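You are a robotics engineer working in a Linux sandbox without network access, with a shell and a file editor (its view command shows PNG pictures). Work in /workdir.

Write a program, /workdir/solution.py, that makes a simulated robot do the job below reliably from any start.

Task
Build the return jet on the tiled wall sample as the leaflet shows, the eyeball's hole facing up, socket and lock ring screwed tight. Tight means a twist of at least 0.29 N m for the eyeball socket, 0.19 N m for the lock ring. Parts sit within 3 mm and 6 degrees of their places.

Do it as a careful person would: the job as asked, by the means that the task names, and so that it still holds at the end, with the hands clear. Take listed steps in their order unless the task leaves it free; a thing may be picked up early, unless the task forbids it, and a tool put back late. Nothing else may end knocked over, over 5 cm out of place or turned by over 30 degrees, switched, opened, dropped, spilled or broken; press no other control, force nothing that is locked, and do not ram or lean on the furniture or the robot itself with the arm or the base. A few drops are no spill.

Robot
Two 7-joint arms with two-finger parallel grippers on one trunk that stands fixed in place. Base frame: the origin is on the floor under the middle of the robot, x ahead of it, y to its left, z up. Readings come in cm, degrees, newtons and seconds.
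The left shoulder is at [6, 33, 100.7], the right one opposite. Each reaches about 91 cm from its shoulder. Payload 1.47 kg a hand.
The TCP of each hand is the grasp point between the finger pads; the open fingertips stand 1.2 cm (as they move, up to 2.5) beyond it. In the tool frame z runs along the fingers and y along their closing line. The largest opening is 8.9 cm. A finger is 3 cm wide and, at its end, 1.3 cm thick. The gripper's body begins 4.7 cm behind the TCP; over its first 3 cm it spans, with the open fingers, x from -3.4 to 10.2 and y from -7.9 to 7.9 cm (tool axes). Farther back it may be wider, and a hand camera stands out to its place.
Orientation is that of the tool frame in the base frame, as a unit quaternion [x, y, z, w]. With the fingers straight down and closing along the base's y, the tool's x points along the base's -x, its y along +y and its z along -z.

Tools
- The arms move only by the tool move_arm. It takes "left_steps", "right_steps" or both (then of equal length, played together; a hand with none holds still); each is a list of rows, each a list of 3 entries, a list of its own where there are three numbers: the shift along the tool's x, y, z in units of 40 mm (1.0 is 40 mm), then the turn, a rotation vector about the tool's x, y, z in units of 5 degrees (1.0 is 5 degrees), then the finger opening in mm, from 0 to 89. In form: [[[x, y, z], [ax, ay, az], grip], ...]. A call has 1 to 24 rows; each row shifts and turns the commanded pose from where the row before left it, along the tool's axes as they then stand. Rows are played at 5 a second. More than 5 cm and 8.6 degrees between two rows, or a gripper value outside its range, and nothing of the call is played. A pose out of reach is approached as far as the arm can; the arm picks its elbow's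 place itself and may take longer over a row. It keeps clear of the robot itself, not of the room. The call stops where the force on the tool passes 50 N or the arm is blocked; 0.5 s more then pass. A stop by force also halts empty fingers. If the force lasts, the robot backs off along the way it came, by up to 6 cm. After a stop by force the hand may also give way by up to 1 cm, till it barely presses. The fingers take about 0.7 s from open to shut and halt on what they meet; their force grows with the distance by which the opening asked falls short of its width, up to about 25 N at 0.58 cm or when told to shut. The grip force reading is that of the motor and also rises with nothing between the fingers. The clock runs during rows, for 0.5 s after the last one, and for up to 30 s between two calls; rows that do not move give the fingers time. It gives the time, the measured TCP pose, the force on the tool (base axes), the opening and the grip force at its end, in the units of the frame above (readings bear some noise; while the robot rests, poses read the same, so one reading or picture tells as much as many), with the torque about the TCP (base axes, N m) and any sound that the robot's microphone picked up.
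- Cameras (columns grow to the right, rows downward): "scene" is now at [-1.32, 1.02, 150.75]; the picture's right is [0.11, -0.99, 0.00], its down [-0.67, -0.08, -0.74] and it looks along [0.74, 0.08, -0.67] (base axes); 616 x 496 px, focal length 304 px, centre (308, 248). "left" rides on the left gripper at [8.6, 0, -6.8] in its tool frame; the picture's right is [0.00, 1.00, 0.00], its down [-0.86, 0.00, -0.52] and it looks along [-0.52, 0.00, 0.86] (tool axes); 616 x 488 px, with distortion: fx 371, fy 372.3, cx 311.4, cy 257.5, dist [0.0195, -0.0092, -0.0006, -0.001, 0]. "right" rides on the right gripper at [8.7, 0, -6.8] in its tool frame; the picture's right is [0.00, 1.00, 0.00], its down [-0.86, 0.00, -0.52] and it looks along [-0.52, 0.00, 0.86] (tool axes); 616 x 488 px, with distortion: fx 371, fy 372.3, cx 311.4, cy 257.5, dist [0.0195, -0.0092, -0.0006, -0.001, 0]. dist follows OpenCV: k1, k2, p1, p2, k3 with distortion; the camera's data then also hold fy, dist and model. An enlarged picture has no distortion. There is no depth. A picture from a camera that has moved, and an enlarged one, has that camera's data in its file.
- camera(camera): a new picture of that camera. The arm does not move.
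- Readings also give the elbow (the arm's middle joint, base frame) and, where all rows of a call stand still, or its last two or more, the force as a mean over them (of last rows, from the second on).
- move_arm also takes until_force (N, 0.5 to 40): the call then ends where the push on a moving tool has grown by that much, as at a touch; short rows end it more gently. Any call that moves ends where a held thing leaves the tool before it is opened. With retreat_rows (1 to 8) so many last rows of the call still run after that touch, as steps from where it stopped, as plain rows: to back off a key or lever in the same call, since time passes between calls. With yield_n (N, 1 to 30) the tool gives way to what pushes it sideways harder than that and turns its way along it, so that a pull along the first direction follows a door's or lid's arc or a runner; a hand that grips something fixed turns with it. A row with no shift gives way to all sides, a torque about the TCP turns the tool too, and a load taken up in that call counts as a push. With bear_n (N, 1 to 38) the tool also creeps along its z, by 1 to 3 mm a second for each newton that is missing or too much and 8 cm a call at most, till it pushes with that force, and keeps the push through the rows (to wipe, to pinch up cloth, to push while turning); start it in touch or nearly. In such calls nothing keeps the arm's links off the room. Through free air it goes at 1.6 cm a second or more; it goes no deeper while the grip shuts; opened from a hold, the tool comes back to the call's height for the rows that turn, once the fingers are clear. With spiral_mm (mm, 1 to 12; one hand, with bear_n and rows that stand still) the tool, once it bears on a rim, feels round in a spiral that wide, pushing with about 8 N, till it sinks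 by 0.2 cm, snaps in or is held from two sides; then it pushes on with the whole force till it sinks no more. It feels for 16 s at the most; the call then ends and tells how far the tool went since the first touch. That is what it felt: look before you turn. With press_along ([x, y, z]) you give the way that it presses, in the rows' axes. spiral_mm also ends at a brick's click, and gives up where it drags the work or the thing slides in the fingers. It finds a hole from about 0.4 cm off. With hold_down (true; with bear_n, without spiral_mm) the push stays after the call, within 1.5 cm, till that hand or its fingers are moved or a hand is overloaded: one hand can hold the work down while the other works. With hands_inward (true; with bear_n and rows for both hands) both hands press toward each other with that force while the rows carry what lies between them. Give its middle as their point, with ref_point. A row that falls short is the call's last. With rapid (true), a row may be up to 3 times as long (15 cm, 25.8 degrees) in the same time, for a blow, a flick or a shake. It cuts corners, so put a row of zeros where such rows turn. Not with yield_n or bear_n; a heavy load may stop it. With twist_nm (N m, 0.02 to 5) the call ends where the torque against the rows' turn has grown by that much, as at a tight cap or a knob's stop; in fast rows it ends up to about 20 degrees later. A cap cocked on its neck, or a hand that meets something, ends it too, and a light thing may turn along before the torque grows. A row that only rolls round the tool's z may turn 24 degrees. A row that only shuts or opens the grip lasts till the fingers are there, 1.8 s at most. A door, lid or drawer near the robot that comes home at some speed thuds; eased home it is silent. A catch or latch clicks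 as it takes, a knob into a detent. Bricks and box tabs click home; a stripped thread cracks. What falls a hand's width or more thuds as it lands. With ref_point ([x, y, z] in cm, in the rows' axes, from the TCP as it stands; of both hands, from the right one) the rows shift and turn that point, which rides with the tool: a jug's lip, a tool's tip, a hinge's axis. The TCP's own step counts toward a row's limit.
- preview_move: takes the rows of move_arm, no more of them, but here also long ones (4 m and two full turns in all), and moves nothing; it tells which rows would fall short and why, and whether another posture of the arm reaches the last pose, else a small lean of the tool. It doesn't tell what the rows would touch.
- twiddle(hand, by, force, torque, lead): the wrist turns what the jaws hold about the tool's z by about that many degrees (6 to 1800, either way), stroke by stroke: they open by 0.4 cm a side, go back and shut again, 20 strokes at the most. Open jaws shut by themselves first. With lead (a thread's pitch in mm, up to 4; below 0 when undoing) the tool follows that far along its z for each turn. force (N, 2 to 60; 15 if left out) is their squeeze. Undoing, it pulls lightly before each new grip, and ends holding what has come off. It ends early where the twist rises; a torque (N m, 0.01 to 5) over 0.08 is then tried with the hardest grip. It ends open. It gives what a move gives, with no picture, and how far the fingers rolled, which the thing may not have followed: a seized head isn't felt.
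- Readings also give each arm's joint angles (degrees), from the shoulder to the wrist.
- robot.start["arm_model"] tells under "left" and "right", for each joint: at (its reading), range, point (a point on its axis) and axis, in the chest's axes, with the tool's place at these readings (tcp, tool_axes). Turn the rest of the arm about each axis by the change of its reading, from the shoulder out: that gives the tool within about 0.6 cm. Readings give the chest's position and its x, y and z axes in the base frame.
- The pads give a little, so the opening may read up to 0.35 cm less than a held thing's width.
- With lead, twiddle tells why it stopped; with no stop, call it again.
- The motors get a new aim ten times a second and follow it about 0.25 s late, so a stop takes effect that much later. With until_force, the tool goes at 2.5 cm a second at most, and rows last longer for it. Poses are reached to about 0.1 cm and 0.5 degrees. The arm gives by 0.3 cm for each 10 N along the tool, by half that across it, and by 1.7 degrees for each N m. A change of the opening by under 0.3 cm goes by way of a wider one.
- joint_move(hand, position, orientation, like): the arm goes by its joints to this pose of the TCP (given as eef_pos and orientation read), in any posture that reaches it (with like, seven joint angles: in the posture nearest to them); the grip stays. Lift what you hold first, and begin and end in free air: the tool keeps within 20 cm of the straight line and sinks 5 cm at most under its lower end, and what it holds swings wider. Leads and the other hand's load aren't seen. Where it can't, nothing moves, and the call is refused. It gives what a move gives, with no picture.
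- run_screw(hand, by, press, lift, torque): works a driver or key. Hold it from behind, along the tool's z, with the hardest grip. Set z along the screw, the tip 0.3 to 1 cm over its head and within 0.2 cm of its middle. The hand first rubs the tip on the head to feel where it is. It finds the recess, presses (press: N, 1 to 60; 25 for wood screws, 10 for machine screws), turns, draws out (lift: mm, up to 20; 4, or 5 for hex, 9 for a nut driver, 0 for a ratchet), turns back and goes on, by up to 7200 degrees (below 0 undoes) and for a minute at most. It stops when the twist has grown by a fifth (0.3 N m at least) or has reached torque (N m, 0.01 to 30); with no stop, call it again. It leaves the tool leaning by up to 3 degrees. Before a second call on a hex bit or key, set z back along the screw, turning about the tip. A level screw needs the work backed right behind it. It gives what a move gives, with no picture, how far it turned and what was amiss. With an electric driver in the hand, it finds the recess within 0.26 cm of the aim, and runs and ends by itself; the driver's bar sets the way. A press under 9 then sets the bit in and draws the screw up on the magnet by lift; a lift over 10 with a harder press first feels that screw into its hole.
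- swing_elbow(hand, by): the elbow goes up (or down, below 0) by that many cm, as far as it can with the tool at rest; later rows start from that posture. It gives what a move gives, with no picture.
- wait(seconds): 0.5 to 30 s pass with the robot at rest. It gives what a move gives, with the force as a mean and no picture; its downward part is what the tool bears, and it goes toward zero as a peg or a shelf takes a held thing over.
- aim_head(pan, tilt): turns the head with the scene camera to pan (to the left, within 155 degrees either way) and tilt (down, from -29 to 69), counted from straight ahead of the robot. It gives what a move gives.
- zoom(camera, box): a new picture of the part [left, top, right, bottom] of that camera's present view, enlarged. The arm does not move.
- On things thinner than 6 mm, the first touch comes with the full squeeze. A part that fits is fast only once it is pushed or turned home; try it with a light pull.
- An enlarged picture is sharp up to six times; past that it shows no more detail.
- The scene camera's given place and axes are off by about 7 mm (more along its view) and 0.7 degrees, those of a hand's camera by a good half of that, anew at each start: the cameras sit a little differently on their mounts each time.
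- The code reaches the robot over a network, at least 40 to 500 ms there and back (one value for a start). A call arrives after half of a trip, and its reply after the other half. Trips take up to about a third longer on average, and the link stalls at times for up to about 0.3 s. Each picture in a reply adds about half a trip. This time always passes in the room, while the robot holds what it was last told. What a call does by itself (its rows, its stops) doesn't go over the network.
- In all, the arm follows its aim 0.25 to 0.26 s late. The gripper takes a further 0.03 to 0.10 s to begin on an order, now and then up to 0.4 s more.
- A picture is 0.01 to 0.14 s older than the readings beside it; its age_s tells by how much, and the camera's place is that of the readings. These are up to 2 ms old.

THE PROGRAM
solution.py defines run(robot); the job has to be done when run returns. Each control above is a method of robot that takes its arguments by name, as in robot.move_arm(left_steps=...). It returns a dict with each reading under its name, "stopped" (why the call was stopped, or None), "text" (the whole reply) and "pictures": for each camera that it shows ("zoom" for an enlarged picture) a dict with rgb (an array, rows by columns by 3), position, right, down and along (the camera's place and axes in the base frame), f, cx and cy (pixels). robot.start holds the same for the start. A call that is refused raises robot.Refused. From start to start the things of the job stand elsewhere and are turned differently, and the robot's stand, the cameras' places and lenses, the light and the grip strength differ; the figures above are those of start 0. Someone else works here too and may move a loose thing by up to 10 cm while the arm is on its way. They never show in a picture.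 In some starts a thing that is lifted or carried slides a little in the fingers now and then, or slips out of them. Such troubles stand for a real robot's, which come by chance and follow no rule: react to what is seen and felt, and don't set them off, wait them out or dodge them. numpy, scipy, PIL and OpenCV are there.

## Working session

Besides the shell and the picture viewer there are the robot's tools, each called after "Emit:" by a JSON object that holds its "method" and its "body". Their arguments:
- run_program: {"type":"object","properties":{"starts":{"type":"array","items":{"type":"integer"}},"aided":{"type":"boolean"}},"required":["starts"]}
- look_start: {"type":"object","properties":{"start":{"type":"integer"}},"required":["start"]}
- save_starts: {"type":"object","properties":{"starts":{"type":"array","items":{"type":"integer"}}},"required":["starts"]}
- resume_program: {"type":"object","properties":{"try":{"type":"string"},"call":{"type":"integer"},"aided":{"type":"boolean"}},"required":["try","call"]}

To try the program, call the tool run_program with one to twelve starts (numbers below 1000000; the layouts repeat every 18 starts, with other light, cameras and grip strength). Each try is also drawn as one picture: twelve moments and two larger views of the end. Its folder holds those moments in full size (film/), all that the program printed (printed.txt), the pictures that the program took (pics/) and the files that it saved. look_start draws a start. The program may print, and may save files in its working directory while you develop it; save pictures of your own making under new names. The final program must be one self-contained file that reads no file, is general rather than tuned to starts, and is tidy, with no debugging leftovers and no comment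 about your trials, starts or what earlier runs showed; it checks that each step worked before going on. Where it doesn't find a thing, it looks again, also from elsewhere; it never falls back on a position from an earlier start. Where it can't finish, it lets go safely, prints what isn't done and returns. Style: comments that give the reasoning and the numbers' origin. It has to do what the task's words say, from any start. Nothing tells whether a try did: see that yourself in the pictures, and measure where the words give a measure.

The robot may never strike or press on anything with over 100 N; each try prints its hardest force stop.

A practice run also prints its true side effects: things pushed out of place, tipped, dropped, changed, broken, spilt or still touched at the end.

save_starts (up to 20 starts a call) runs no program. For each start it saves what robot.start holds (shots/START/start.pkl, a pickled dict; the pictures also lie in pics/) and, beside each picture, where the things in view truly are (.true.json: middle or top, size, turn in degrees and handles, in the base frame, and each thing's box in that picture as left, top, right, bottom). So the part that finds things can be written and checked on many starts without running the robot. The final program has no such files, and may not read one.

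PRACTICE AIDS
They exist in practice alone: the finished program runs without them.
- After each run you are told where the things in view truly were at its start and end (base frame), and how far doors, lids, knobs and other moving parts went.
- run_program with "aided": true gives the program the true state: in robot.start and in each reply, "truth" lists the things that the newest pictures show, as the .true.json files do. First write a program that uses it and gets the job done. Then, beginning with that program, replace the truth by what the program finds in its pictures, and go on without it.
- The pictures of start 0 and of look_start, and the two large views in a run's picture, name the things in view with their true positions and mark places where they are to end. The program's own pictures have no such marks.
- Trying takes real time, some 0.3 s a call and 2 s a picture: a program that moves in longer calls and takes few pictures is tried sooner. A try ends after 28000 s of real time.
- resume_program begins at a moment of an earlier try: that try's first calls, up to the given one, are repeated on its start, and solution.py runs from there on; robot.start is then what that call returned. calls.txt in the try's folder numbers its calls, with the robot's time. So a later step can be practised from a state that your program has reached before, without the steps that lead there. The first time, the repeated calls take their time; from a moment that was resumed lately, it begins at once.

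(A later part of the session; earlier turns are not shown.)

```bash
cd /workdir && ls -la . dev runs && cat dev/p1_head.py
```

```text
.:
total 44
drwxr-xr-x  8 agent agent 4096 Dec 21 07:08 .
drwxr-xr-x 22 root  root  4096 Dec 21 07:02 ..
drwxr-xr-x  2 agent agent 4096 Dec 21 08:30 dev
-rw-r--r--  1 agent agent  655 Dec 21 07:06 mont.py
drwxr-xr-x  2 agent agent 4096 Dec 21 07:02 pics
drwxr-xr-x 14 agent agent 4096 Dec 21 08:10 runs
drwxr-xr-x 20 agent agent 4096 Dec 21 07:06 shots
-rw-r--r--  1 agent agent 4985 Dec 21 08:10 solution.py
drwxr-xr-x  3 agent agent 4096 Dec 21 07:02 start0
drwxr-xr-x  2 agent agent 4096 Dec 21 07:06 tmp

dev:
total 104
drwxr-xr-x 2 agent agent 4096 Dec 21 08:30 .
drwxr-xr-x 8 agent agent 4096 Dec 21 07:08 ..
-rw-r--r-- 1 agent agent  278 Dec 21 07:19 ds7.pkl
-rw-r--r-- 1 agent agent 1458 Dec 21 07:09 e1.py
-rw-r--r-- 1 agent agent 2048 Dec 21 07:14 e2.py
-rw-r--r-- 1 agent agent 2281 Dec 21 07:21 e3.py
-rw-r--r-- 1 agent agent  413 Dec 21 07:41 e4.py
-rw-r--r-- 1 agent agent 2075 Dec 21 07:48 e5.py
-rw-r--r-- 1 agent agent  766 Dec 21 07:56 e6.py
-rw-r--r-- 1 agent agent  863 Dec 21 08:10 e7.py
-rw-r--r-- 1 agent agent  639 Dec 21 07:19 g1.py
-rw-r--r-- 1 agent agent  627 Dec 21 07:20 g2.py
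-rw-r--r-- 1 agent agent  456 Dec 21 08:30 g3.py
-rw-r--r-- 1 agent agent 4230 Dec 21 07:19 geo.py
-rw-r--r-- 1 agent agent 3781 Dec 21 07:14 lib0.py
-rw-r--r-- 1 agent agent 4122 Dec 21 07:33 lib1.py
-rw-r--r-- 1 agent agent  293 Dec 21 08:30 m7.pkl
-rw-r--r-- 1 agent agent 1263 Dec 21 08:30 off.py
-rw-r--r-- 1 agent agent 8246 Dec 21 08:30 p1_head.py
-rw-r--r-- 1 agent agent 9626 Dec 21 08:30 p2_see.py

runs:
total 56
drwxr-xr-x 14 agent agent 4096 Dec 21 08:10 .
drwxr-xr-x  8 agent agent 4096 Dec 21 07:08 ..
drwxr-xr-x  4 agent agent 4096 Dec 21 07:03 001_start0
drwxr-xr-x  4 agent agent 4096 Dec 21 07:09 003_start0
drwxr-xr-x  4 agent agent 4096 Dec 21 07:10 004_start0
drwxr-xr-x  4 agent agent 4096 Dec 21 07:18 005_start7
drwxr-xr-x  4 agent agent 4096 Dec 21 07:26 006_start7
drwxr-xr-x  4 agent agent 4096 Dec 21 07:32 007_start7
drwxr-xr-x  4 agent agent 4096 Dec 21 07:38 008_start7
drwxr-xr-x  4 agent agent 4096 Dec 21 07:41 009_start7
drwxr-xr-x  4 agent agent 4096 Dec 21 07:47 010_start7
drwxr-xr-x  4 agent agent 4096 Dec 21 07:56 011_start7
drwxr-xr-x  4 agent agent 4096 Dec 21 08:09 012_start7
drwxr-xr-x  4 agent agent 4096 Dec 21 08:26 013_start7
"""Build the return jet: gasket, face ring, socket, eyeball, lock ring, in the leaflet's order.

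Every part is a body of revolution, so each is found by fitting its turned outline to the
edges in an enlarged picture.  Lengths are in cm, angles in degrees, all in the base frame.
"""
from collections import namedtuple

import cv2
import numpy as np
from scipy.optimize import least_squares
from scipy.spatial.transform import Rotation

UP = np.array([0.0, 0.0, 1.0])


class Trouble(Exception):
    """A step did not work; the text says what was seen or felt."""


# ---------------------------------------------------------------- geometry

def unit(v):
    v = np.asarray(v, float)
    return v / np.maximum(np.linalg.norm(v, axis=-1, keepdims=True), 1e-12)


def rot(vector):
    return Rotation.from_rotvec(np.asarray(vector, float), degrees=True).as_matrix()


def rotvec(matrix):
    return Rotation.from_matrix(matrix).as_rotvec(degrees=True)


def angle(a, b):
    return float(np.degrees(np.arccos(np.clip(unit(a) @ unit(b), -1, 1))))


def swing(a, b):
    """Rotation vector of the shortest turn that takes direction a to b."""
    normal = np.cross(a, b)
    if np.linalg.norm(normal) < 1e-9:
        normal = np.cross(a, [0.6, 0.8, 0.0])
    return unit(normal) * angle(a, b)


def heading(degrees):
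    return np.array([np.cos(np.radians(degrees)), np.sin(np.radians(degrees)), 0.0])


def bearing(v):
    return float(np.degrees(np.arctan2(v[1], v[0])))


def wrap(degrees):
    return (degrees + 180) % 360 - 180


def apart(a, b):
    """Horizontal distance."""
    return float(np.hypot(a[0] - b[0], a[1] - b[1]))


# Where a part is: the middle of its underside, and the direction of its top.
Pose = namedtuple("Pose", "foot axis")


class Shape:
    """A body of revolution, given by its section as (radius, height) corners, anticlockwise.

    A corner with a third entry of 0 is rounded, fluted or threaded and shows no clean circle.
    """

    CELL = 0.02

    def __init__(self, name, colour, section):
        self.name, self.colour = name, colour
        self.section = np.array([corner[:2] for corner in section], float)
        self.sharp = np.array([len(corner) == 2 for corner in section])
        self.radius, self.height = self.section.max(axis=0)
        self.low = self.section[:, 1].min()
        cells = np.round((self.section - [0, self.low]) / self.CELL).astype(np.int32) + 4
        solid = np.zeros(cells.max(axis=0)[::-1] + 5, np.uint8)
        cv2.fillPoly(solid, [cells], 1)
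        # Shrunk a little, so that a point on the surface does not hide itself.
        self.solid = cv2.erode(solid, np.ones((3, 3), np.uint8)).astype(bool)

    def middle(self, pose):
        return pose.foot + pose.axis * self.height / 2

    def posed(self, middle, axis):
        return Pose(np.asarray(middle, float) - axis * self.height / 2, axis)

    def depth(self, axis):
        """How far the lowest point lies under the foot."""
        side = np.hypot(axis[0], axis[1])
        return float(np.max(self.section[:, 0] * side - self.section[:, 1] * axis[2]))

    def resting(self, xy, axis, level):
        """The pose with its middle over xy and its lowest point at that level."""
        return self.posed([xy[0], xy[1], level + self.depth(axis) + axis[2] * self.height / 2], axis)

    def hides(self, pose, points, eye):
        """Which of the points this body hides from the eye."""
        rays = unit(eye - points)
        nearest = np.einsum("ij,ij->i", self.middle(pose) - points, rays)
        span = np.hypot(self.radius, self.height)
        steps = np.maximum(nearest - span, 0.1)[:, None] + np.arange(0, 2 * span, 0.12)
        q = (points - pose.foot)[:, None] + rays[:, None] * steps[..., None]
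        z = q @ pose.axis
        r = np.sqrt(np.maximum((q * q).sum(axis=-1) - z * z, 0))
        rows = np.clip((z - self.low) / self.CELL + 4.5, 0, self.solid.shape[0] - 1).astype(int)
        columns = np.clip(r / self.CELL + 4.5, 0, self.solid.shape[1] - 1).astype(int)
        return self.solid[rows, columns].any(axis=1)

    def outline(self, pose, eye, spacing):
        """Points and tangents of the circles and silhouettes that face the eye."""
        frame = rot(swing(UP, pose.axis))
        ex, ey, ez = (eye - pose.foot) @ frame
        points, tangents = [], []
        for r, z in self.section[self.sharp]:
            phi = np.linspace(0, 2 * np.pi, int(2 * np.pi * r / spacing), endpoint=False)
            points.append(np.c_[r * np.cos(phi), r * np.sin(phi), z + 0 * phi])
            tangents.append(np.c_[-np.sin(phi), np.cos(phi), 0 * phi])
        for a, b in zip(self.section, np.roll(self.section, -1, axis=0)):
            dr, dz = unit(b - a)
            if dz < 0.2:
                continue
            # An outer cone is seen edge-on where its normal stands square to the line of sight.
            cosine = (dz * a[0] + dr * (ez - a[1])) / (dz * max(np.hypot(ex, ey), 1e-6))
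            if abs(cosine) < 1:
                count = max(1, round(np.linalg.norm(b - a) / spacing))
                r, z = (a + np.outer((np.arange(count) + 0.5) / count, b - a)).T
                for phi in np.arctan2(ey, ex) + np.arccos(cosine) * np.array([-1, 1]):
                    points.append(np.c_[r * np.cos(phi), r * np.sin(phi), z])
                    tangents.append(np.tile([dr * np.cos(phi), dr * np.sin(phi), dz], (count, 1)))
        return np.vstack(points) @ frame.T + pose.foot, np.vstack(tangents) @ frame.T

    def skin(self, pose):
        """Points spread over the surface, for checking its colour."""
        ends = np.roll(self.section, -1, axis=0)
        wide = np.linalg.norm(ends - self.section, axis=1) > 0.3
        r, z = ((self.section + ends) / 2)[wide].T[:, :, None]
        phi = np.radians(np.arange(0, 360, 20))
        local = np.stack([r * np.cos(phi), r * np.sin(phi), z + 0 * phi], axis=-1).reshape(-1, 3)
        return local @ rot(swing(UP, pose.axis)).T + pose.foot


class Ball(Shape):
    """The eyeball: a sphere with a bore, flattened alike at both ends."""

    def __init__(self, name, colour, radius, height, bore):
        limit = np.arcsin(height / 2 / radius)
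        arc = [(radius * np.cos(a), height / 2 + radius * np.sin(a), 0) for a in np.linspace(-limit, limit, 9)]
        super().__init__(name, colour, [(bore, 0), arc[0][:2], *arc[1:-1], arc[-1][:2], (bore, height)])

    def outline(self, pose, eye, spacing):
        points, tangents = super().outline(pose, eye, spacing)
        middle = self.middle(pose)
        flats = abs((points - middle) @ pose.axis) > self.height / 2 - 1e-6
        # A sphere's silhouette is a circle, slightly nearer to the eye than its middle.
        share = self.radius / np.linalg.norm(eye - middle)
        frame = rot(swing(UP, eye - middle))
        phi = np.linspace(0, 2 * np.pi, int(2 * np.pi * self.radius / spacing), endpoint=False)
        side = np.sqrt(1 - share ** 2)
        rim = self.radius * np.c_[side * np.cos(phi), side * np.sin(phi), share + 0 * phi] @ frame.T
        along = np.c_[-np.sin(phi), np.cos(phi), 0 * phi] @ frame.T
        there = abs(rim @ pose.axis) < self.height / 2
        return np.vstack([points[flats], middle + rim[there]]), np.vstack([tangents[flats], along[there]])


# Sections measured in close-ups from several sides.  The fitting's foot is the floor of its recess.
FITTING = Shape("wall fitting", "white", [
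    (2.41, -2.3, 0), (4.78, -2.3, 0), (4.78, -0.5, 0), (4.78, 0.68), (4.56, 0.68), (4.29, 0.35), (4.29, 0, 0),
    (2.52, 0), (2.41, -0.15)])
GASKET = Shape("rubber gasket", "black", [(2.6, 0), (4.2, 0), (4.2, 0.4), (2.6, 0.4)])
FACE_RING = Shape("face ring", "navy", [(2.5, 0), (4.2, 0), (4.2, 0.75), (3.75, 1.1), (2.65, 1.1), (2.5, 0.95)])
SOCKET = Shape("eyeball socket", "white", [
    (1.22, 0), (2.25, 0, 0), (2.38, 0.15), (2.38, 2.4, 0), (2.8, 2.4, 0), (2.8, 3.25, 0), (2.4, 3.3, 0),
    (2.4, 4.3), (2.3, 4.4), (2.03, 4.4), (2.0, 4.15), (1.22, 2.9)])
EYEBALL = Ball("jet eyeball", "grey", radius=1.9, height=2.9, bore=0.89)
LOCK_RING = Shape("lock ring", "navy", [
    (2.45, 0), (2.85, 0), (2.85, 1.45), (2.58, 2.25), (1.7, 2.25), (1.7, 1.9, 0), (2.45, 1.5, 0)])
PARTS = (GASKET, FACE_RING, SOCKET, EYEBALL, LOCK_RING)
```

```bash
cd /workdir && cat dev/p2_see.py && cat dev/off.py && cat dev/g3.py
```

```text
# ---------------------------------------------------------------- pictures and outline fitting

def tip_depth(gap):
    """How far the fingertips stand beyond the TCP: each swings on a 5.5 cm link (checked by touch)."""
    return np.sqrt(5.5 ** 2 - (gap / 2 - 0.9) ** 2) - 2.98


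class View:
    """One picture with its camera.  mount corrects the camera's stated place: a shift and a turn
    in its own axes.  hand is (TCP, tool axes, opening) where fingers reach into the picture."""

    def __init__(self, picture, mount=np.zeros(6), hand=None):
        self.rgb = np.asarray(picture["rgb"])
        self.size = np.array(self.rgb.shape[1::-1])
        self.f = picture["f"]
        self.centre = np.array([picture["cx"], picture["cy"]]) - 0.5
        self.stated = (np.asarray(picture["position"], float),
                       np.array([picture[k] for k in ("right", "down", "along")], float).T)
        self.hand = hand
        self.smooth = cv2.GaussianBlur(self.rgb.astype(np.float32), (0, 0), 1.0)
        self.remount(mount)

    def remount(self, mount):
        place, axes = self.stated
        self.eye, self.axes = place + axes @ mount[:3], axes @ rot(mount[3:])

    def project(self, points):
        q = (points - self.eye) @ self.axes
        return self.centre + self.f * q[..., :2] / np.maximum(q[..., 2:], 1e-3)

    def ray(self, pixel):
        return unit(self.axes @ np.append((np.asarray(pixel) - self.centre) / self.f, 1))

    def at_level(self, pixel, z):
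        ray = self.ray(pixel)
        return self.eye + ray * (z - self.eye[2]) / ray[2]

    def scale(self, point):
        """Pixels to the cm at that point."""
        return self.f / max((point - self.eye) @ self.axes[:, 2], 1.0)

    def sample(self, pixels):
        pixels = pixels.astype(np.float32)
        return cv2.remap(self.smooth, pixels[..., 0], pixels[..., 1], cv2.INTER_LINEAR,
                         borderMode=cv2.BORDER_REPLICATE)

    def sees(self, points, solids=()):
        """Which points are in the frame, behind neither a finger nor one of the (shape, pose) solids."""
        pixels = self.project(points)
        seen = ((pixels > 3) & (pixels < self.size - 4)).all(axis=1)
        if self.hand is not None:
            tcp, tool, gap = self.hand
            start, way = (points - tcp) @ tool, (self.eye - points) @ tool + 1e-9
            for side in (-1, 1):
                for length, thickness in ((0.0, 1.4), (3.0, 3.5)):
                    a = (np.array([-1.6, side * (gap / 2 - 0.05), -6]) - start) / way
                    b = (np.array([1.6, side * (gap / 2 + thickness), tip_depth(gap) + 0.1 - length]) - start) / way
                    seen &= np.minimum(a, b).max(axis=1) > np.minimum(np.maximum(a, b).min(axis=1), 1)
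        for shape, pose in solids:
            if seen.any():
                seen[seen] = ~shape.hides(pose, points[seen], self.eye)
        return seen

    def outline(self, shape, pose, others=(), spacing=0.22):
        """The visible outline: points in space, their pixels, and unit normals in the picture."""
        points, tangents = shape.outline(pose, self.eye, spacing)
        seen = self.sees(points, [(shape, pose), *others])
        points, tangents = points[seen], tangents[seen]
        pixels = self.project(points)
        along = unit(self.project(points + 0.01 * tangents) - pixels)
        return points, pixels, along[:, ::-1] * [1, -1]

    def edges(self, pixels, normals, reach):
        """For each pixel, the offset to the best edge across it within reach, and that edge's
        contrast in grey levels per pixel, less any contrast that runs the other way."""
        offsets = np.arange(-np.ceil(reach) - 1, np.ceil(reach) + 1.1, 0.5)
        line = pixels[:, None] + normals[:, None] * offsets[:, None]
        aside = normals[:, None, ::-1] * [1, -1]
        before, after = self.sample(line - aside), self.sample(line + aside)
        colours = (before + after) / 2
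        slope = np.linalg.norm(colours[:, 2:] - colours[:, :-2], axis=-1)
        a, b, c, offsets = slope[:, :-2], slope[:, 1:-1], slope[:, 2:], offsets[2:-2]
        contrast = np.where((b >= a) & (b >= c), b - np.linalg.norm(after - before, axis=-1)[:, 2:-2] / 2, 0)
        best = np.arange(len(pixels)), (np.sqrt(contrast.clip(0)) * np.exp(-(offsets / reach) ** 2)).argmax(axis=1)
        between = 0.25 * (a - c)[best] / np.minimum((a - 2 * b + c)[best], -1e-6)
        return offsets[best[1]] + between.clip(-0.25, 0.25), contrast[best]

    def edge_maps(self, shrink):
        """Edge strength across each of 12 directions in the shrunk picture, saturating at 1."""
        small = cv2.resize(self.smooth, None, fx=shrink, fy=shrink, interpolation=cv2.INTER_AREA)
        gx, gy = (cv2.Sobel(small, cv2.CV_32F, *d, scale=1 / 8) for d in ((1, 0), (0, 1)))
        across = [np.linalg.norm(gx * np.cos(a) + gy * np.sin(a), axis=-1) for a in np.arange(12) * np.pi / 12]
        clean = [np.maximum(across[k] - 2 * across[(k + 6) % 12], 0) for k in range(12)]
        return [cv2.GaussianBlur((m / (m + 5)).astype(np.float32), (0, 0), 0.8) for m in clean]


# A fitted pose, and the share of the visible outline that lies on an edge in the picture.
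Fit = namedtuple("Fit", "pose match")
FAINT = 1.5     # grey levels per pixel; weaker edges are not told from the cameras' grain


def refine(view, shape, pose, others=(), level=None):
    """Pull the outline onto the nearest edges.  With level, the part stays upright at that height."""
    free = [0, 1] if level is not None else [0, 1, 2, 3, 4]
    scale = view.scale(shape.middle(pose))
    for reach in (0.16, 0.12, 0.08, 0.06, 0.04, 0.04):
        reach = max(reach * scale, 2.0)
        points, pixels, normals = view.outline(shape, pose, others)
        if len(points) < 25:
            return Fit(pose, 0.0)
        offsets, contrast = view.edges(pixels, normals, reach)
        middle, frame = shape.middle(pose), rot(swing(UP, pose.axis))
        motions = [*np.eye(3), *(np.cross(frame[:, k], points - middle) * np.pi / 180 for k in (0, 1))]
        slopes = np.stack([((view.project(points + 0.01 * motions[k]) - pixels) * normals).sum(axis=1) * 100
                           for k in free], axis=1)
        step = np.zeros(5)
        for _ in range(5):
            weight = contrast.clip(0, 4 * FAINT) / (4 * FAINT) / (1 + (3 * (slopes @ step[free] - offsets) / reach) ** 2)
            damping = np.diag(np.array([1, 1, 1, 0.01, 0.01])[free])
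            step[free] = np.linalg.solve((slopes.T * weight) @ slopes + damping, (slopes.T * weight) @ offsets)
        pose = shape.posed(middle + step[:3], rot(frame[:, :2] @ step[3:]) @ pose.axis)
    on_edge = (contrast > FAINT) & (abs(slopes @ step[free] - offsets) < max(0.03 * scale, 1.0))
    return Fit(pose, float(on_edge.mean()))


def fit(view, shape, guesses, slack, others=(), upright=False, keep=3):
    """Slide each guessed pose up to slack cm over the picture, then refine the best few."""
    middle = shape.middle(guesses[0])
    shrink = min(1.0, 13 / view.scale(middle))
    margin = int(slack * view.scale(middle) * shrink) + 1
    maps = [np.pad(m, margin + 1) for m in view.edge_maps(shrink)]
    found = []
    for guess in guesses:
        _, pixels, normals = view.outline(shape, guess, others, spacing=0.35)
        if len(pixels) < 15:
            continue
        corners = np.round((pixels + 0.5) * shrink + 0.5).astype(int)
        bins = np.round(np.arctan2(normals[:, 1], normals[:, 0]) * 12 / np.pi).astype(int) % 12
        total = sum(maps[k][v:v + 2 * margin + 1, u:u + 2 * margin + 1] for (u, v), k in zip(corners, bins))
        v, u = np.unravel_index(total.argmax(), total.shape)
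        middle = shape.middle(guess)
        pixel = view.project(middle) + (np.array([u, v]) - margin) / shrink
        if upright or slack > 1.5:
            middle = view.at_level(pixel, middle[2])
        else:
            middle = view.eye + view.ray(pixel) * np.linalg.norm(middle - view.eye)
        found.append((total.max() / (len(pixels) + 20), shape.posed(middle, guess.axis)))
    found.sort(key=lambda entry: -entry[0])
    fits = [refine(view, shape, pose, others, pose.foot[2] if upright else None) for _, pose in found[:keep]]
    return max(fits, key=lambda f: f.match, default=Fit(guesses[0], 0.0))


def calibrate(sightings, foot):
    """Camera mount and the fitting's foot that agree with all (view, fitted pose) sightings of it.

    The hand is turned and leant between them, which tells a shift of the camera from a shift of
    the fitting.  Returns the mount, the foot and the median distance of outline from edge in cm.
    """
    marks = []
    for view, pose in sightings:
        points, pixels, normals = view.outline(FITTING, pose)
        offsets, contrast = view.edges(pixels, normals, 2.0)
        good = contrast > 2 * FAINT
        local = (points - pose.foot) @ rot(swing(UP, pose.axis))
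        marks.append((view, local[good], (pixels + normals * offsets[:, None])[good], normals[good]))

    def misses(x):
        out = []
        for view, local, edges, normals in marks:
            view.remount(x[:6])
            out.append(((view.project(local + x[6:]) - edges) * normals).sum(axis=1) / view.scale(foot))
        return np.concatenate(out)

    def errors(x):
        # Edges are good to about 0.2 mm; the mounts are said to be off by about 0.4 cm and degrees.
        return np.r_[misses(x) / 0.02, x[:6] / 0.4]

    x = least_squares(errors, np.r_[np.zeros(6), foot]).x
    x = least_squares(errors, x, loss="soft_l1").x
    return x[:6], x[6:], float(np.median(abs(misses(x))))
import json, glob, pickle, time, sys
from PIL import Image
for _f in ('p1_head.py','p2_see.py'): exec(open('/workdir/dev/'+_f).read())
np.set_printoptions(suppress=True,precision=3,linewidth=200)
def load(path,mount=np.zeros(6),gap=8.9,hand=True):
    j=json.load(open(path.replace('.png','.json'))); j['rgb']=np.array(Image.open(path).convert('RGB'))
    v=View(j,mount)
    if hand:
        C=np.array([[0,1,0],[-.855,0,-.519],[-.519,0,.855]]).T
        tool=v.stated[1]@C.T; v.hand=(v.stated[0]-tool@[8.68,0,-6.73],tool,gap)
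    return v
def draw(v,items,text=''):
    im=v.rgb.copy()
    for shape,pose,*o in items:
        P,px,n=v.outline(shape,pose,*o)
        if len(P)==0: continue
        off,c=v.edges(px,n,2.0); ok=(c>FAINT)&(abs(off)<max(1,0.03*v.scale(pose.foot)))
        for u,k in zip(px,ok): cv2.circle(im,(int(round(u[0]*16)),int(round(u[1]*16))),20,(0,255,0) if k else (255,0,0),-1,cv2.LINE_AA,4)
    cv2.putText(im,text,(5,18),0,0.55,(255,255,0),2)
    return im
def grid(ims,cols,out,scale=1.0):
    ims=[cv2.resize(i,(int(616*scale),int(488*scale)),interpolation=cv2.INTER_AREA) for i in ims]
    while len(ims)%cols: ims.append(ims[0]*0)
    Image.fromarray(np.vstack([np.hstack(ims[i:i+cols]) for i in range(0,len(ims),cols)])).save(out)
from off import *
z=sorted(glob.glob('../runs/005_start7/pics/*zoom.png'))
M={}
for h,ps in (('right',z[:5]),('left',z[16:21])):
    S=[]
    for p in ps:
        v=load(p); t=time.time(); f=fit(v,FITTING,[Pose(np.array([65.5,0,78.3+d]),UP) for d in (-0.6,0,0.6)],2.0); print(f,time.time()-t); S.append((v,f.pose))
    t=time.time(); m,foot,e=calibrate(S,np.array([65.5,0,78.3])); print(h,m,foot,e,time.time()-t); M[h]=m
pickle.dump(M,open('m7.pkl','wb'))
```

```bash
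cd /workdir && cat dev/lib1.py && cat dev/e3.py && cat dev/e5.py
```

```text
import numpy as np, time, pickle
np.set_printoptions(suppress=True)
from scipy.spatial.transform import Rotation as Rot
DOWN = np.diag([-1.0, 1.0, -1.0]); UP=np.array([0,0,1.])
def rot(v): return Rot.from_rotvec(np.radians(np.asarray(v,float))).as_matrix()
def rotvec(R): return np.degrees(Rot.from_matrix(R).as_rotvec())
def wrap(a): return (a+180)%360-180
def attitude(yaw,lean=(0,0)): return rot([lean[0],lean[1],0])@rot([0,0,yaw])@DOWN
def tip(gap): return 1.22+np.sqrt(5.5**2-(3.55-(8.9-gap)/2)**2)-4.2
def truth(r): return {t['name']:t for t in r.get('truth',[])}
def extra(r):
    return ' | '.join(l for l in r['text'].split('\n') if not l.startswith(('time','left_','right_','chest','head','right joints','left joints')))
class Arm:
    def __init__(s,robot,name):
        s.r=robot; s.name=name; s.last=robot.start; s.side=1 if name=='left' else -1
        s.grip=min(89,s.get('finger_gap')*10); s.sh=np.array([6,33.*s.side])
    def get(s,k): return s.last[s.name+'_'+k]
    @property
    def pos(s): return np.array(s.get('eef_pos'),float)
    @property
    def R(s): return Rot.from_quat(s.get('orientation')).as_matrix()
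    def az(s,p): return np.degrees(np.arctan2(p[1]-s.sh[1],p[0]-s.sh[0]))
    def yaw_for(s,p,roll): return s.az(p)+180-roll
    def lean_out(s,p,tilt):
        a=np.radians(s.az(p)); return tilt*np.array([np.sin(a),-np.cos(a)])
    def angles(s):
        R=s.R; ax=np.cross(-UP,R[:,2]); n=np.linalg.norm(ax)
        lean=ax/max(n,1e-9)*np.degrees(np.arctan2(n,-R[2,2]))
        Z=rot(-lean)@R@DOWN; yaw=np.degrees(np.arctan2(Z[1,0],Z[0,0]))
        g=s.yaw_for(s.pos,-s.side*s.get('joint angles')[6])
        return g+wrap(yaw-g),lean[:2]
    def show(s,tag=''):
        y,l=s.angles()
        print(tag,s.name[0],s.pos,'yaw %.1f'%y,np.round(l,1),'F',s.get('wrist_force'),'T',s.get('ft_torque'),'gap',s.get('finger_gap'),s.get('grip_force'),'q3,7',round(s.get('joint angles')[2]),round(s.get('joint angles')[6]),extra(s.last).replace('the commanded pose','cp').replace('the force on the tool changed by as much as was asked','force')[:200])
    def play(s,rows,**kw):
        for i in range(0,len(rows),24):
            s.last=s.r.move_arm(**{s.name+'_steps':rows[i:i+24]},**kw)
            if s.last['stopped']: break
        return s.last['stopped']
    def go(s,p,yaw=None,lean=None,grip=None,step=4.0,tol=None,**kw):
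        if grip is not None: s.grip=grip
        y0,l0=s.angles(); p=np.array(p,float)
        yaw=y0 if yaw is None else yaw; lean=np.zeros(2) if lean is None else np.array(lean,float)
        for k in range(4):
            p0=s.pos; y0,l0=s.angles()
            n=max(1,int(np.ceil(max(np.linalg.norm(p-p0)/step,(abs(yaw-y0)+np.linalg.norm(lean-l0))/8))))
            Rs=[attitude(y0+(yaw-y0)*t,l0+(lean-l0)*t) for t in np.linspace(0,1,n+1)]
            rows=[[(A.T@(p-p0)/n/4).tolist(),(rotvec(A.T@B)/5).tolist(),s.grip] for A,B in zip(Rs,Rs[1:])]
            st=s.play(rows,**kw)
            if st or tol is None or np.linalg.norm(s.pos-p)<tol: break
        return st
    def shift(s,d,step=0.5,**kw):
        d=np.array(d,float); n=max(1,int(np.ceil(np.linalg.norm(d)/step)))
        return s.play([[(s.R.T@d/n/4).tolist(),[0,0,0],s.grip]]*n,**kw)
    def set_grip(s,g,n=1):
        s.grip=g; return s.play([[[0,0,0],[0,0,0],g]]*n)
    def posture(s,p,roll=0,tilt=0):
        R=attitude(s.yaw_for(p,roll),s.lean_out(p,tilt))
        s.last=s.r.joint_move(hand=s.name,position=list(map(float,p)),orientation=Rot.from_matrix(R).as_quat().tolist(),like=[-s.side*s.az(p),25,0,95,0,60,-s.side*roll])
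    def snap(s,P,rad,cam=None):
        cam=cam or s.name
        R=s.R; pos=s.pos+R@[8.65,0,-6.75]; C=R@np.array([[0,1,0],[-.855,0,-.519],[-.519,0,.855]]).T
        q=(np.array(P,float)-pos)@C; u=311+371*q[0]/q[2]; v=257+371*q[1]/q[2]; r=371*rad/q[2]
        box=[max(0,int(u-r*1.26)),max(0,int(v-r)),min(616,int(u+r*1.26)),min(488,int(v+r))]
        z=s.r.zoom(camera=cam,box=box)
        return z
def tr(z,*names):
    T=truth(z)
    for n in names:
        if n in T: print('   TRUTH',n,T[n]['centre'],T[n]['foot_top_z'],'yaw',T[n]['yaw'],'tilt',T[n]['tilt'])
def run(robot):
    L=Arm(robot,'left'); R=Arm(robot,'right'); T=truth(robot.start); F=np.array([65.5,0,79])
    R.posture([55,-28,98],0); L.posture([55,25,98],0)
    for n,ztip,h in [('rubber gasket',75.4,75.7),('face ring',74.1,74.0)]:
        c=np.array(T[n]['centre']); yaw=156
        for roll,tilt,back in [(0,25,0),(-90,0,2),(-150,25,6)]:
            d=np.r_[c[:2]-L.sh,0]; d/=np.linalg.norm(d)
            p=np.array([c[0],c[1],85])-d*back
            L.go(p,L.yaw_for(p,roll),L.lean_out(p,tilt)); z=L.snap(c,5.5)
        L.go([c[0],c[1],82],yaw,tol=0.1,grip=89); z=L.snap(c,5.5); tr(z,n); c=np.array(truth(z)[n]['centre'])
        L.go([c[0],c[1],78.5],yaw,tol=0.07); L.show('hover')
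        L.go([c[0],c[1],ztip+tip(8.3)],yaw,step=0.5,until_force=4); L.show('down'); tr(L.snap(c,5.5),n)
        L.set_grip(0); L.show('grip')
        L.go([c[0],c[1],84],yaw); L.show('lift'); tr(L.snap(L.pos-[0,0,1],5.5),n)
        L.go([65.5,0,83],yaw,tol=0.07); L.show('over'); tr(L.snap(L.pos-[0,0,1],5.5),n)
        if n=='face ring':
            R.go([62,-17,84],R.yaw_for([62,-17],-120),rot([0,0,0])[0,:2]*0+np.array([35,0])); R.show('side'); R.snap(L.pos-[0,0,1.5],5.5); R.go([55,-28,98],R.yaw_for([55,-28],0))
        L.shift([0,0,-4],step=0.2,until_force=3); L.show('touch'); tr(L.snap(F,5.5),n)
        L.set_grip(89); L.show('open')
        L.go([65.5,0,88],yaw); tr(L.snap(F,5.5),n)
    L.go([58,25,92],L.yaw_for([58,25],0))
    n='eyeball socket'; c=np.array(T[n]['centre']); yaw=R.yaw_for(c,-90)
    R.go([c[0],c[1],86],yaw,tol=0.1); z=R.snap(c,4); tr(z,n); c=np.array(truth(z)[n]['centre'])
    R.go([c[0],c[1],82],yaw,tol=0.07,grip=75)
    R.go([c[0],c[1],76.55+tip(5.6)],yaw,step=0.5,until_force=4); R.show('down')
    R.set_grip(0); R.show('grip')
    R.go([c[0],c[1],88],yaw); tr(R.snap(R.pos-[0,0,2],4),n)
    yaw=R.yaw_for(F,-150)
    R.go([65.5,0,88],yaw,tol=0.07)
    L.go([65.5,16,86],L.yaw_for([65.5,16],-110),[-50,0]); L.show('side'); L.snap(R.pos-[0,0,2.5],4); L.go([58,25,92],L.yaw_for([58,25],0))
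    R.go([65.5,0,85.5],yaw,tol=0.07); R.show('over')
    R.shift([0,0,-4],step=0.2,until_force=4); R.show('touch'); tr(R.snap(F,5.5),n)
    for i in range(7):
        R.play([[[0,0,0],[0,0,3],0]]*3,bear_n=6,twist_nm=0.25); R.show('turn')
    tr(R.snap(F,5.5),n)
def run(robot):
    L=Arm(robot,'left'); R=Arm(robot,'right'); F=np.array([65.5,0,79]); T=truth(robot.start)
    R.grip=75
    for i in range(4):
        R.last=robot.wait(seconds=3); R.show('wait')
    R.go([65.5,0,90],R.yaw_for(F,0),grip=89); R.snap([65.5,0,80.5],5.5)
    n='jet eyeball'; c=np.array([73.0,-15.7,75.45]); yaw=R.yaw_for(c,-80)
    R.go([c[0],c[1],87],yaw,grip=60); R.show('above')
    R.go([c[0],c[1],81],yaw,tol=0.07); 
    R.go([c[0],c[1],75.1+tip(3.8)],yaw,step=0.5,until_force=4); R.show('down'); R.snap(c,3)
    R.set_grip(0); R.show('grip')
    R.go([c[0],c[1],87],yaw); tr(R.snap(R.pos-[0,0,2],3),n)
    yaw=R.yaw_for(F,-60)
    R.go([65.5,0,87],yaw,tol=0.07); tr(R.snap(R.pos-[0,0,2],3),n)
    R.go([65.5,0,85.5],yaw,tol=0.07); R.show('over')
    R.shift([0,0,-3],step=0.2,until_force=3); R.show('touch'); tr(R.snap([65.5,0,81.5],4),n)
    R.set_grip(50); R.go([65.5,0,89],yaw,grip=70); tr(R.snap([65.5,0,81.5],4),n)
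    n='lock ring'; c=np.array([74.2,-24.5,75.1]); yaw=R.yaw_for(c,-80)
    R.go([c[0],c[1],88],yaw,grip=80); R.show('above')
    R.go([c[0],c[1],80],yaw,tol=0.07); 
    R.go([c[0],c[1],74.35+tip(5.8)],yaw,step=0.5,until_force=4); R.show('down'); R.snap(c,4)
    R.set_grip(0); R.show('grip')
    R.go([c[0],c[1],88],yaw); tr(R.snap(R.pos-[0,0,2],4),n)
    yaw=R.yaw_for(F,-150)
    R.go([65.5,0,88],yaw,tol=0.07); tr(R.snap(R.pos-[0,0,2],4),n)
    L.go([65.5,16,86],L.yaw_for([65.5,16],-110),[-50,0]); L.snap(R.pos-[0,0,1.5],4); L.snap([65.5,0,81],5); L.go([58,25,92],L.yaw_for([58,25],0))
    R.go([65.5,0,86.5],yaw,tol=0.07); R.show('over')
    R.shift([0,0,-4],step=0.2,until_force=4); R.show('touch'); tr(R.snap([65.5,0,81.5],4),n,'jet eyeball')
    for i in range(3):
        R.play([[[0,0,0],[0,0,3],0]]*6,bear_n=4,twist_nm=0.15); R.show('turn')
    tr(R.snap([65.5,0,81.5],4),n,'jet eyeball')
    for tq in (0.08,0.08,0.08,0.08,0.15,0.2,0.3,0.4):
        R.last=robot.twiddle(hand='right',by=270,force=12,torque=tq,lead=2.0); print(tq,R.pos,extra(R.last))
        tr(R.snap([65.5,0,81.5],4),n,'jet eyeball','eyeball socket')
```

View /workdir/start0/pics/000_scene.png

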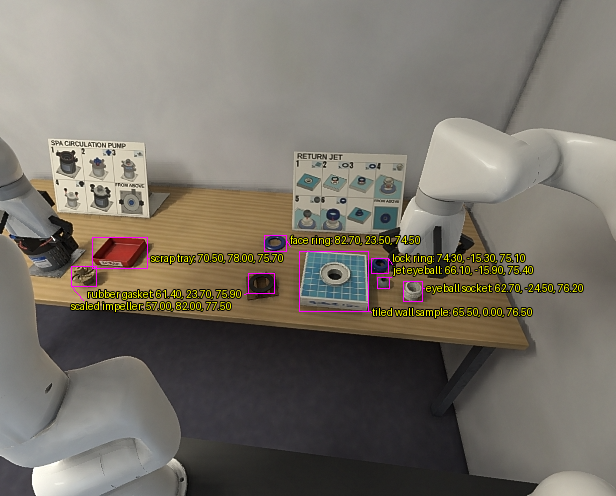

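```bash
cd /workdir && ls shots/7 shots/7/pics && cat shots/7/pics/000_scene.true.json | head -c 5000; echo; cat shots/7/pics/000_scene.json; cat mont.py; ls runs/006_start7/pics | tr '\n' ' '; ls runs/011_start7/pics | tr '\n' ' '
```

```text
shots/7:
pics
start.pkl

shots/7/pics:
000_left.json
000_left.png
000_left.true.json
000_right.json
000_right.png
000_right.true.json
000_scene.json
000_scene.png
000_scene.true.json
{"time_s": 0.0, "things": [{"name": "rubber gasket", "centre": [58.6, 20.0, 75.9], "size": [8.4, 8.4, 0.4], "yaw": -114.0, "tilt": 0, "foot_top_z": [75.7, 76.1], "box": [203, 244, 232, 266]}, {"name": "face ring", "centre": [71.1, 24.8, 74.5], "size": [8.4, 8.4, 1.1], "yaw": -86.0, "tilt": 0, "foot_top_z": [74.0, 75.1], "box": [194, 219, 220, 239]}, {"name": "jet eyeball", "centre": [73.0, -15.7, 75.4], "size": [3.8, 3.8, 2.9], "yaw": -84.0, "tilt": 0, "foot_top_z": [74.0, 76.9], "box": [324, 210, 336, 221]}, {"name": "eyeball socket", "centre": [57.8, -22.1, 76.2], "size": [5.7, 5.7, 4.4], "yaw": -103.0, "tilt": 0, "foot_top_z": [74.0, 78.4], "box": [348, 237, 368, 258]}, {"name": "lock ring", "centre": [74.2, -24.5, 75.1], "size": [5.8, 5.8, 2.2], "yaw": -125.0, "tilt": 0, "foot_top_z": [74.0, 76.2], "box": [346, 205, 364, 221]}, {"name": "gasket rest", "centre": [58.6, 20.0, 74.8], "size": [10.0, 10.0, 1.7], "yaw": -114.0, "tilt": 0, "foot_top_z": [74.0, 75.7], "box": [195, 242, 241, 276]}, {"name": "tiled wall sample", "centre": [65.5, 0.0, 76.5], "size": [20.8, 20.8, 5.0], "yaw": -90.0, "tilt": 0, "foot_top_z": [74.0, 79.0], "box": [249, 205, 321, 265]}]}
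{"position": [-2.01, -0.78, 149.59], "right": [-0.0951, -0.9955, 0.0], "down": [-0.7627, 0.0728, -0.6426], "along": [0.6397, -0.0611, -0.7662], "f": 317.6, "cx": 308.0, "cy": 248.0, "age_s": 0.108}import sys
from PIL import Image, ImageDraw
def mont(out, files, cols=2, scale=1.0):
    ims=[Image.open(f).convert('RGB') for f in files]
    w=int(max(i.width for i in ims)*scale); h=int(max(i.height for i in ims)*scale)
    rows=(len(ims)+cols-1)//cols
    M=Image.new('RGB',(w*cols,h*rows))
    for k,(i,f) in enumerate(zip(ims,files)):
        i=i.resize((int(i.width*scale),int(i.height*scale)),Image.LANCZOS)
        ImageDraw.Draw(i).text((3,3),'/'.join(f.split('/')[-3:]),fill=(255,255,0))
        M.paste(i,((k%cols)*w,(k//cols)*h))
    M.save(out)
if __name__=='__main__':
    mont(sys.argv[1],sys.argv[4:],int(sys.argv[2]),float(sys.argv[3]))
000_left.json 000_left.png 000_right.json 000_right.png 000_scene.json 000_scene.png 005_zoom.json 005_zoom.png 008_zoom.json 008_zoom.png 010_zoom.json 010_zoom.png 015_zoom.json 015_zoom.png 022_zoom.json 022_zoom.png 026_zoom.json 026_zoom.png 030_zoom.json 030_zoom.png 032_zoom.json 032_zoom.png 036_zoom.json 036_zoom.png 038_zoom.json 038_zoom.png 041_zoom.json 041_zoom.png 044_zoom.json 044_zoom.png 050_zoom.json 050_zoom.png 056_zoom.json 056_zoom.png 060_zoom.json 060_zoom.png 064_zoom.json 064_zoom.png 067_zoom.json 067_zoom.png 071_zoom.json 071_zoom.png 075_zoom.json 075_zoom.png 080_zoom.json 080_zoom.png 089_zoom.json 089_zoom.png 097_zoom.json 097_zoom.png 104_zoom.json 104_zoom.png 113_zoom.json 113_zoom.png 138_zoom.json 138_zoom.png 145_zoom.json 145_zoom.png 149_zoom.json 149_zoom.png 154_zoom.json 154_zoom.png 161_zoom.json 161_zoom.png 164_zoom.json 164_zoom.png 171_zoom.json 171_zoom.png 175_zoom.json 175_zoom.png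 178_zoom.json 178_zoom.png 180_zoom.json 180_zoom.png 181_zoom.json 181_zoom.png 188_zoom.json 188_zoom.png 192_zoom.json 192_zoom.png 195_zoom.json 195_zoom.png 198_zoom.json 198_zoom.png 201_zoom.json 201_zoom.png 203_zoom.json 203_zoom.png 206_zoom.json 206_zoom.png 208_zoom.json 208_zoom.png 211_zoom.json 211_zoom.png 213_zoom.json 213_zoom.png 
```

```bash
cd /workdir && P=runs/006_start7/pics; python mont.py tmp/a.png 3 0.8 $P/005_zoom.png $P/008_zoom.png $P/010_zoom.png $P/015_zoom.png $P/026_zoom.png $P/030_zoom.png $P/036_zoom.png $P/038_zoom.png $P/041_zoom.png $P/044_zoom.png $P/064_zoom.png $P/075_zoom.png; Q=runs/005_start7/pics; R=runs/011_start7/pics; python mont.py tmp/b.png 3 0.8 $Q/071_zoom.png $Q/075_zoom.png $Q/079_zoom.png $Q/082_zoom.png $Q/086_zoom.png $Q/089_zoom.png $Q/093_zoom.png $Q/096_zoom.png $P/089_zoom.png $P/097_zoom.png $P/104_zoom.png $R/138_zoom.png;  python mont.py tmp/c.png 3 0.8 $R/145_zoom.png $R/149_zoom.png $R/154_zoom.png $R/161_zoom.png $R/164_zoom.png $R/171_zoom.png $R/175_zoom.png $R/178_zoom.png $R/180_zoom.png $R/181_zoom.png $R/188_zoom.png $R/213_zoom.png
```

```text
(no output)
```

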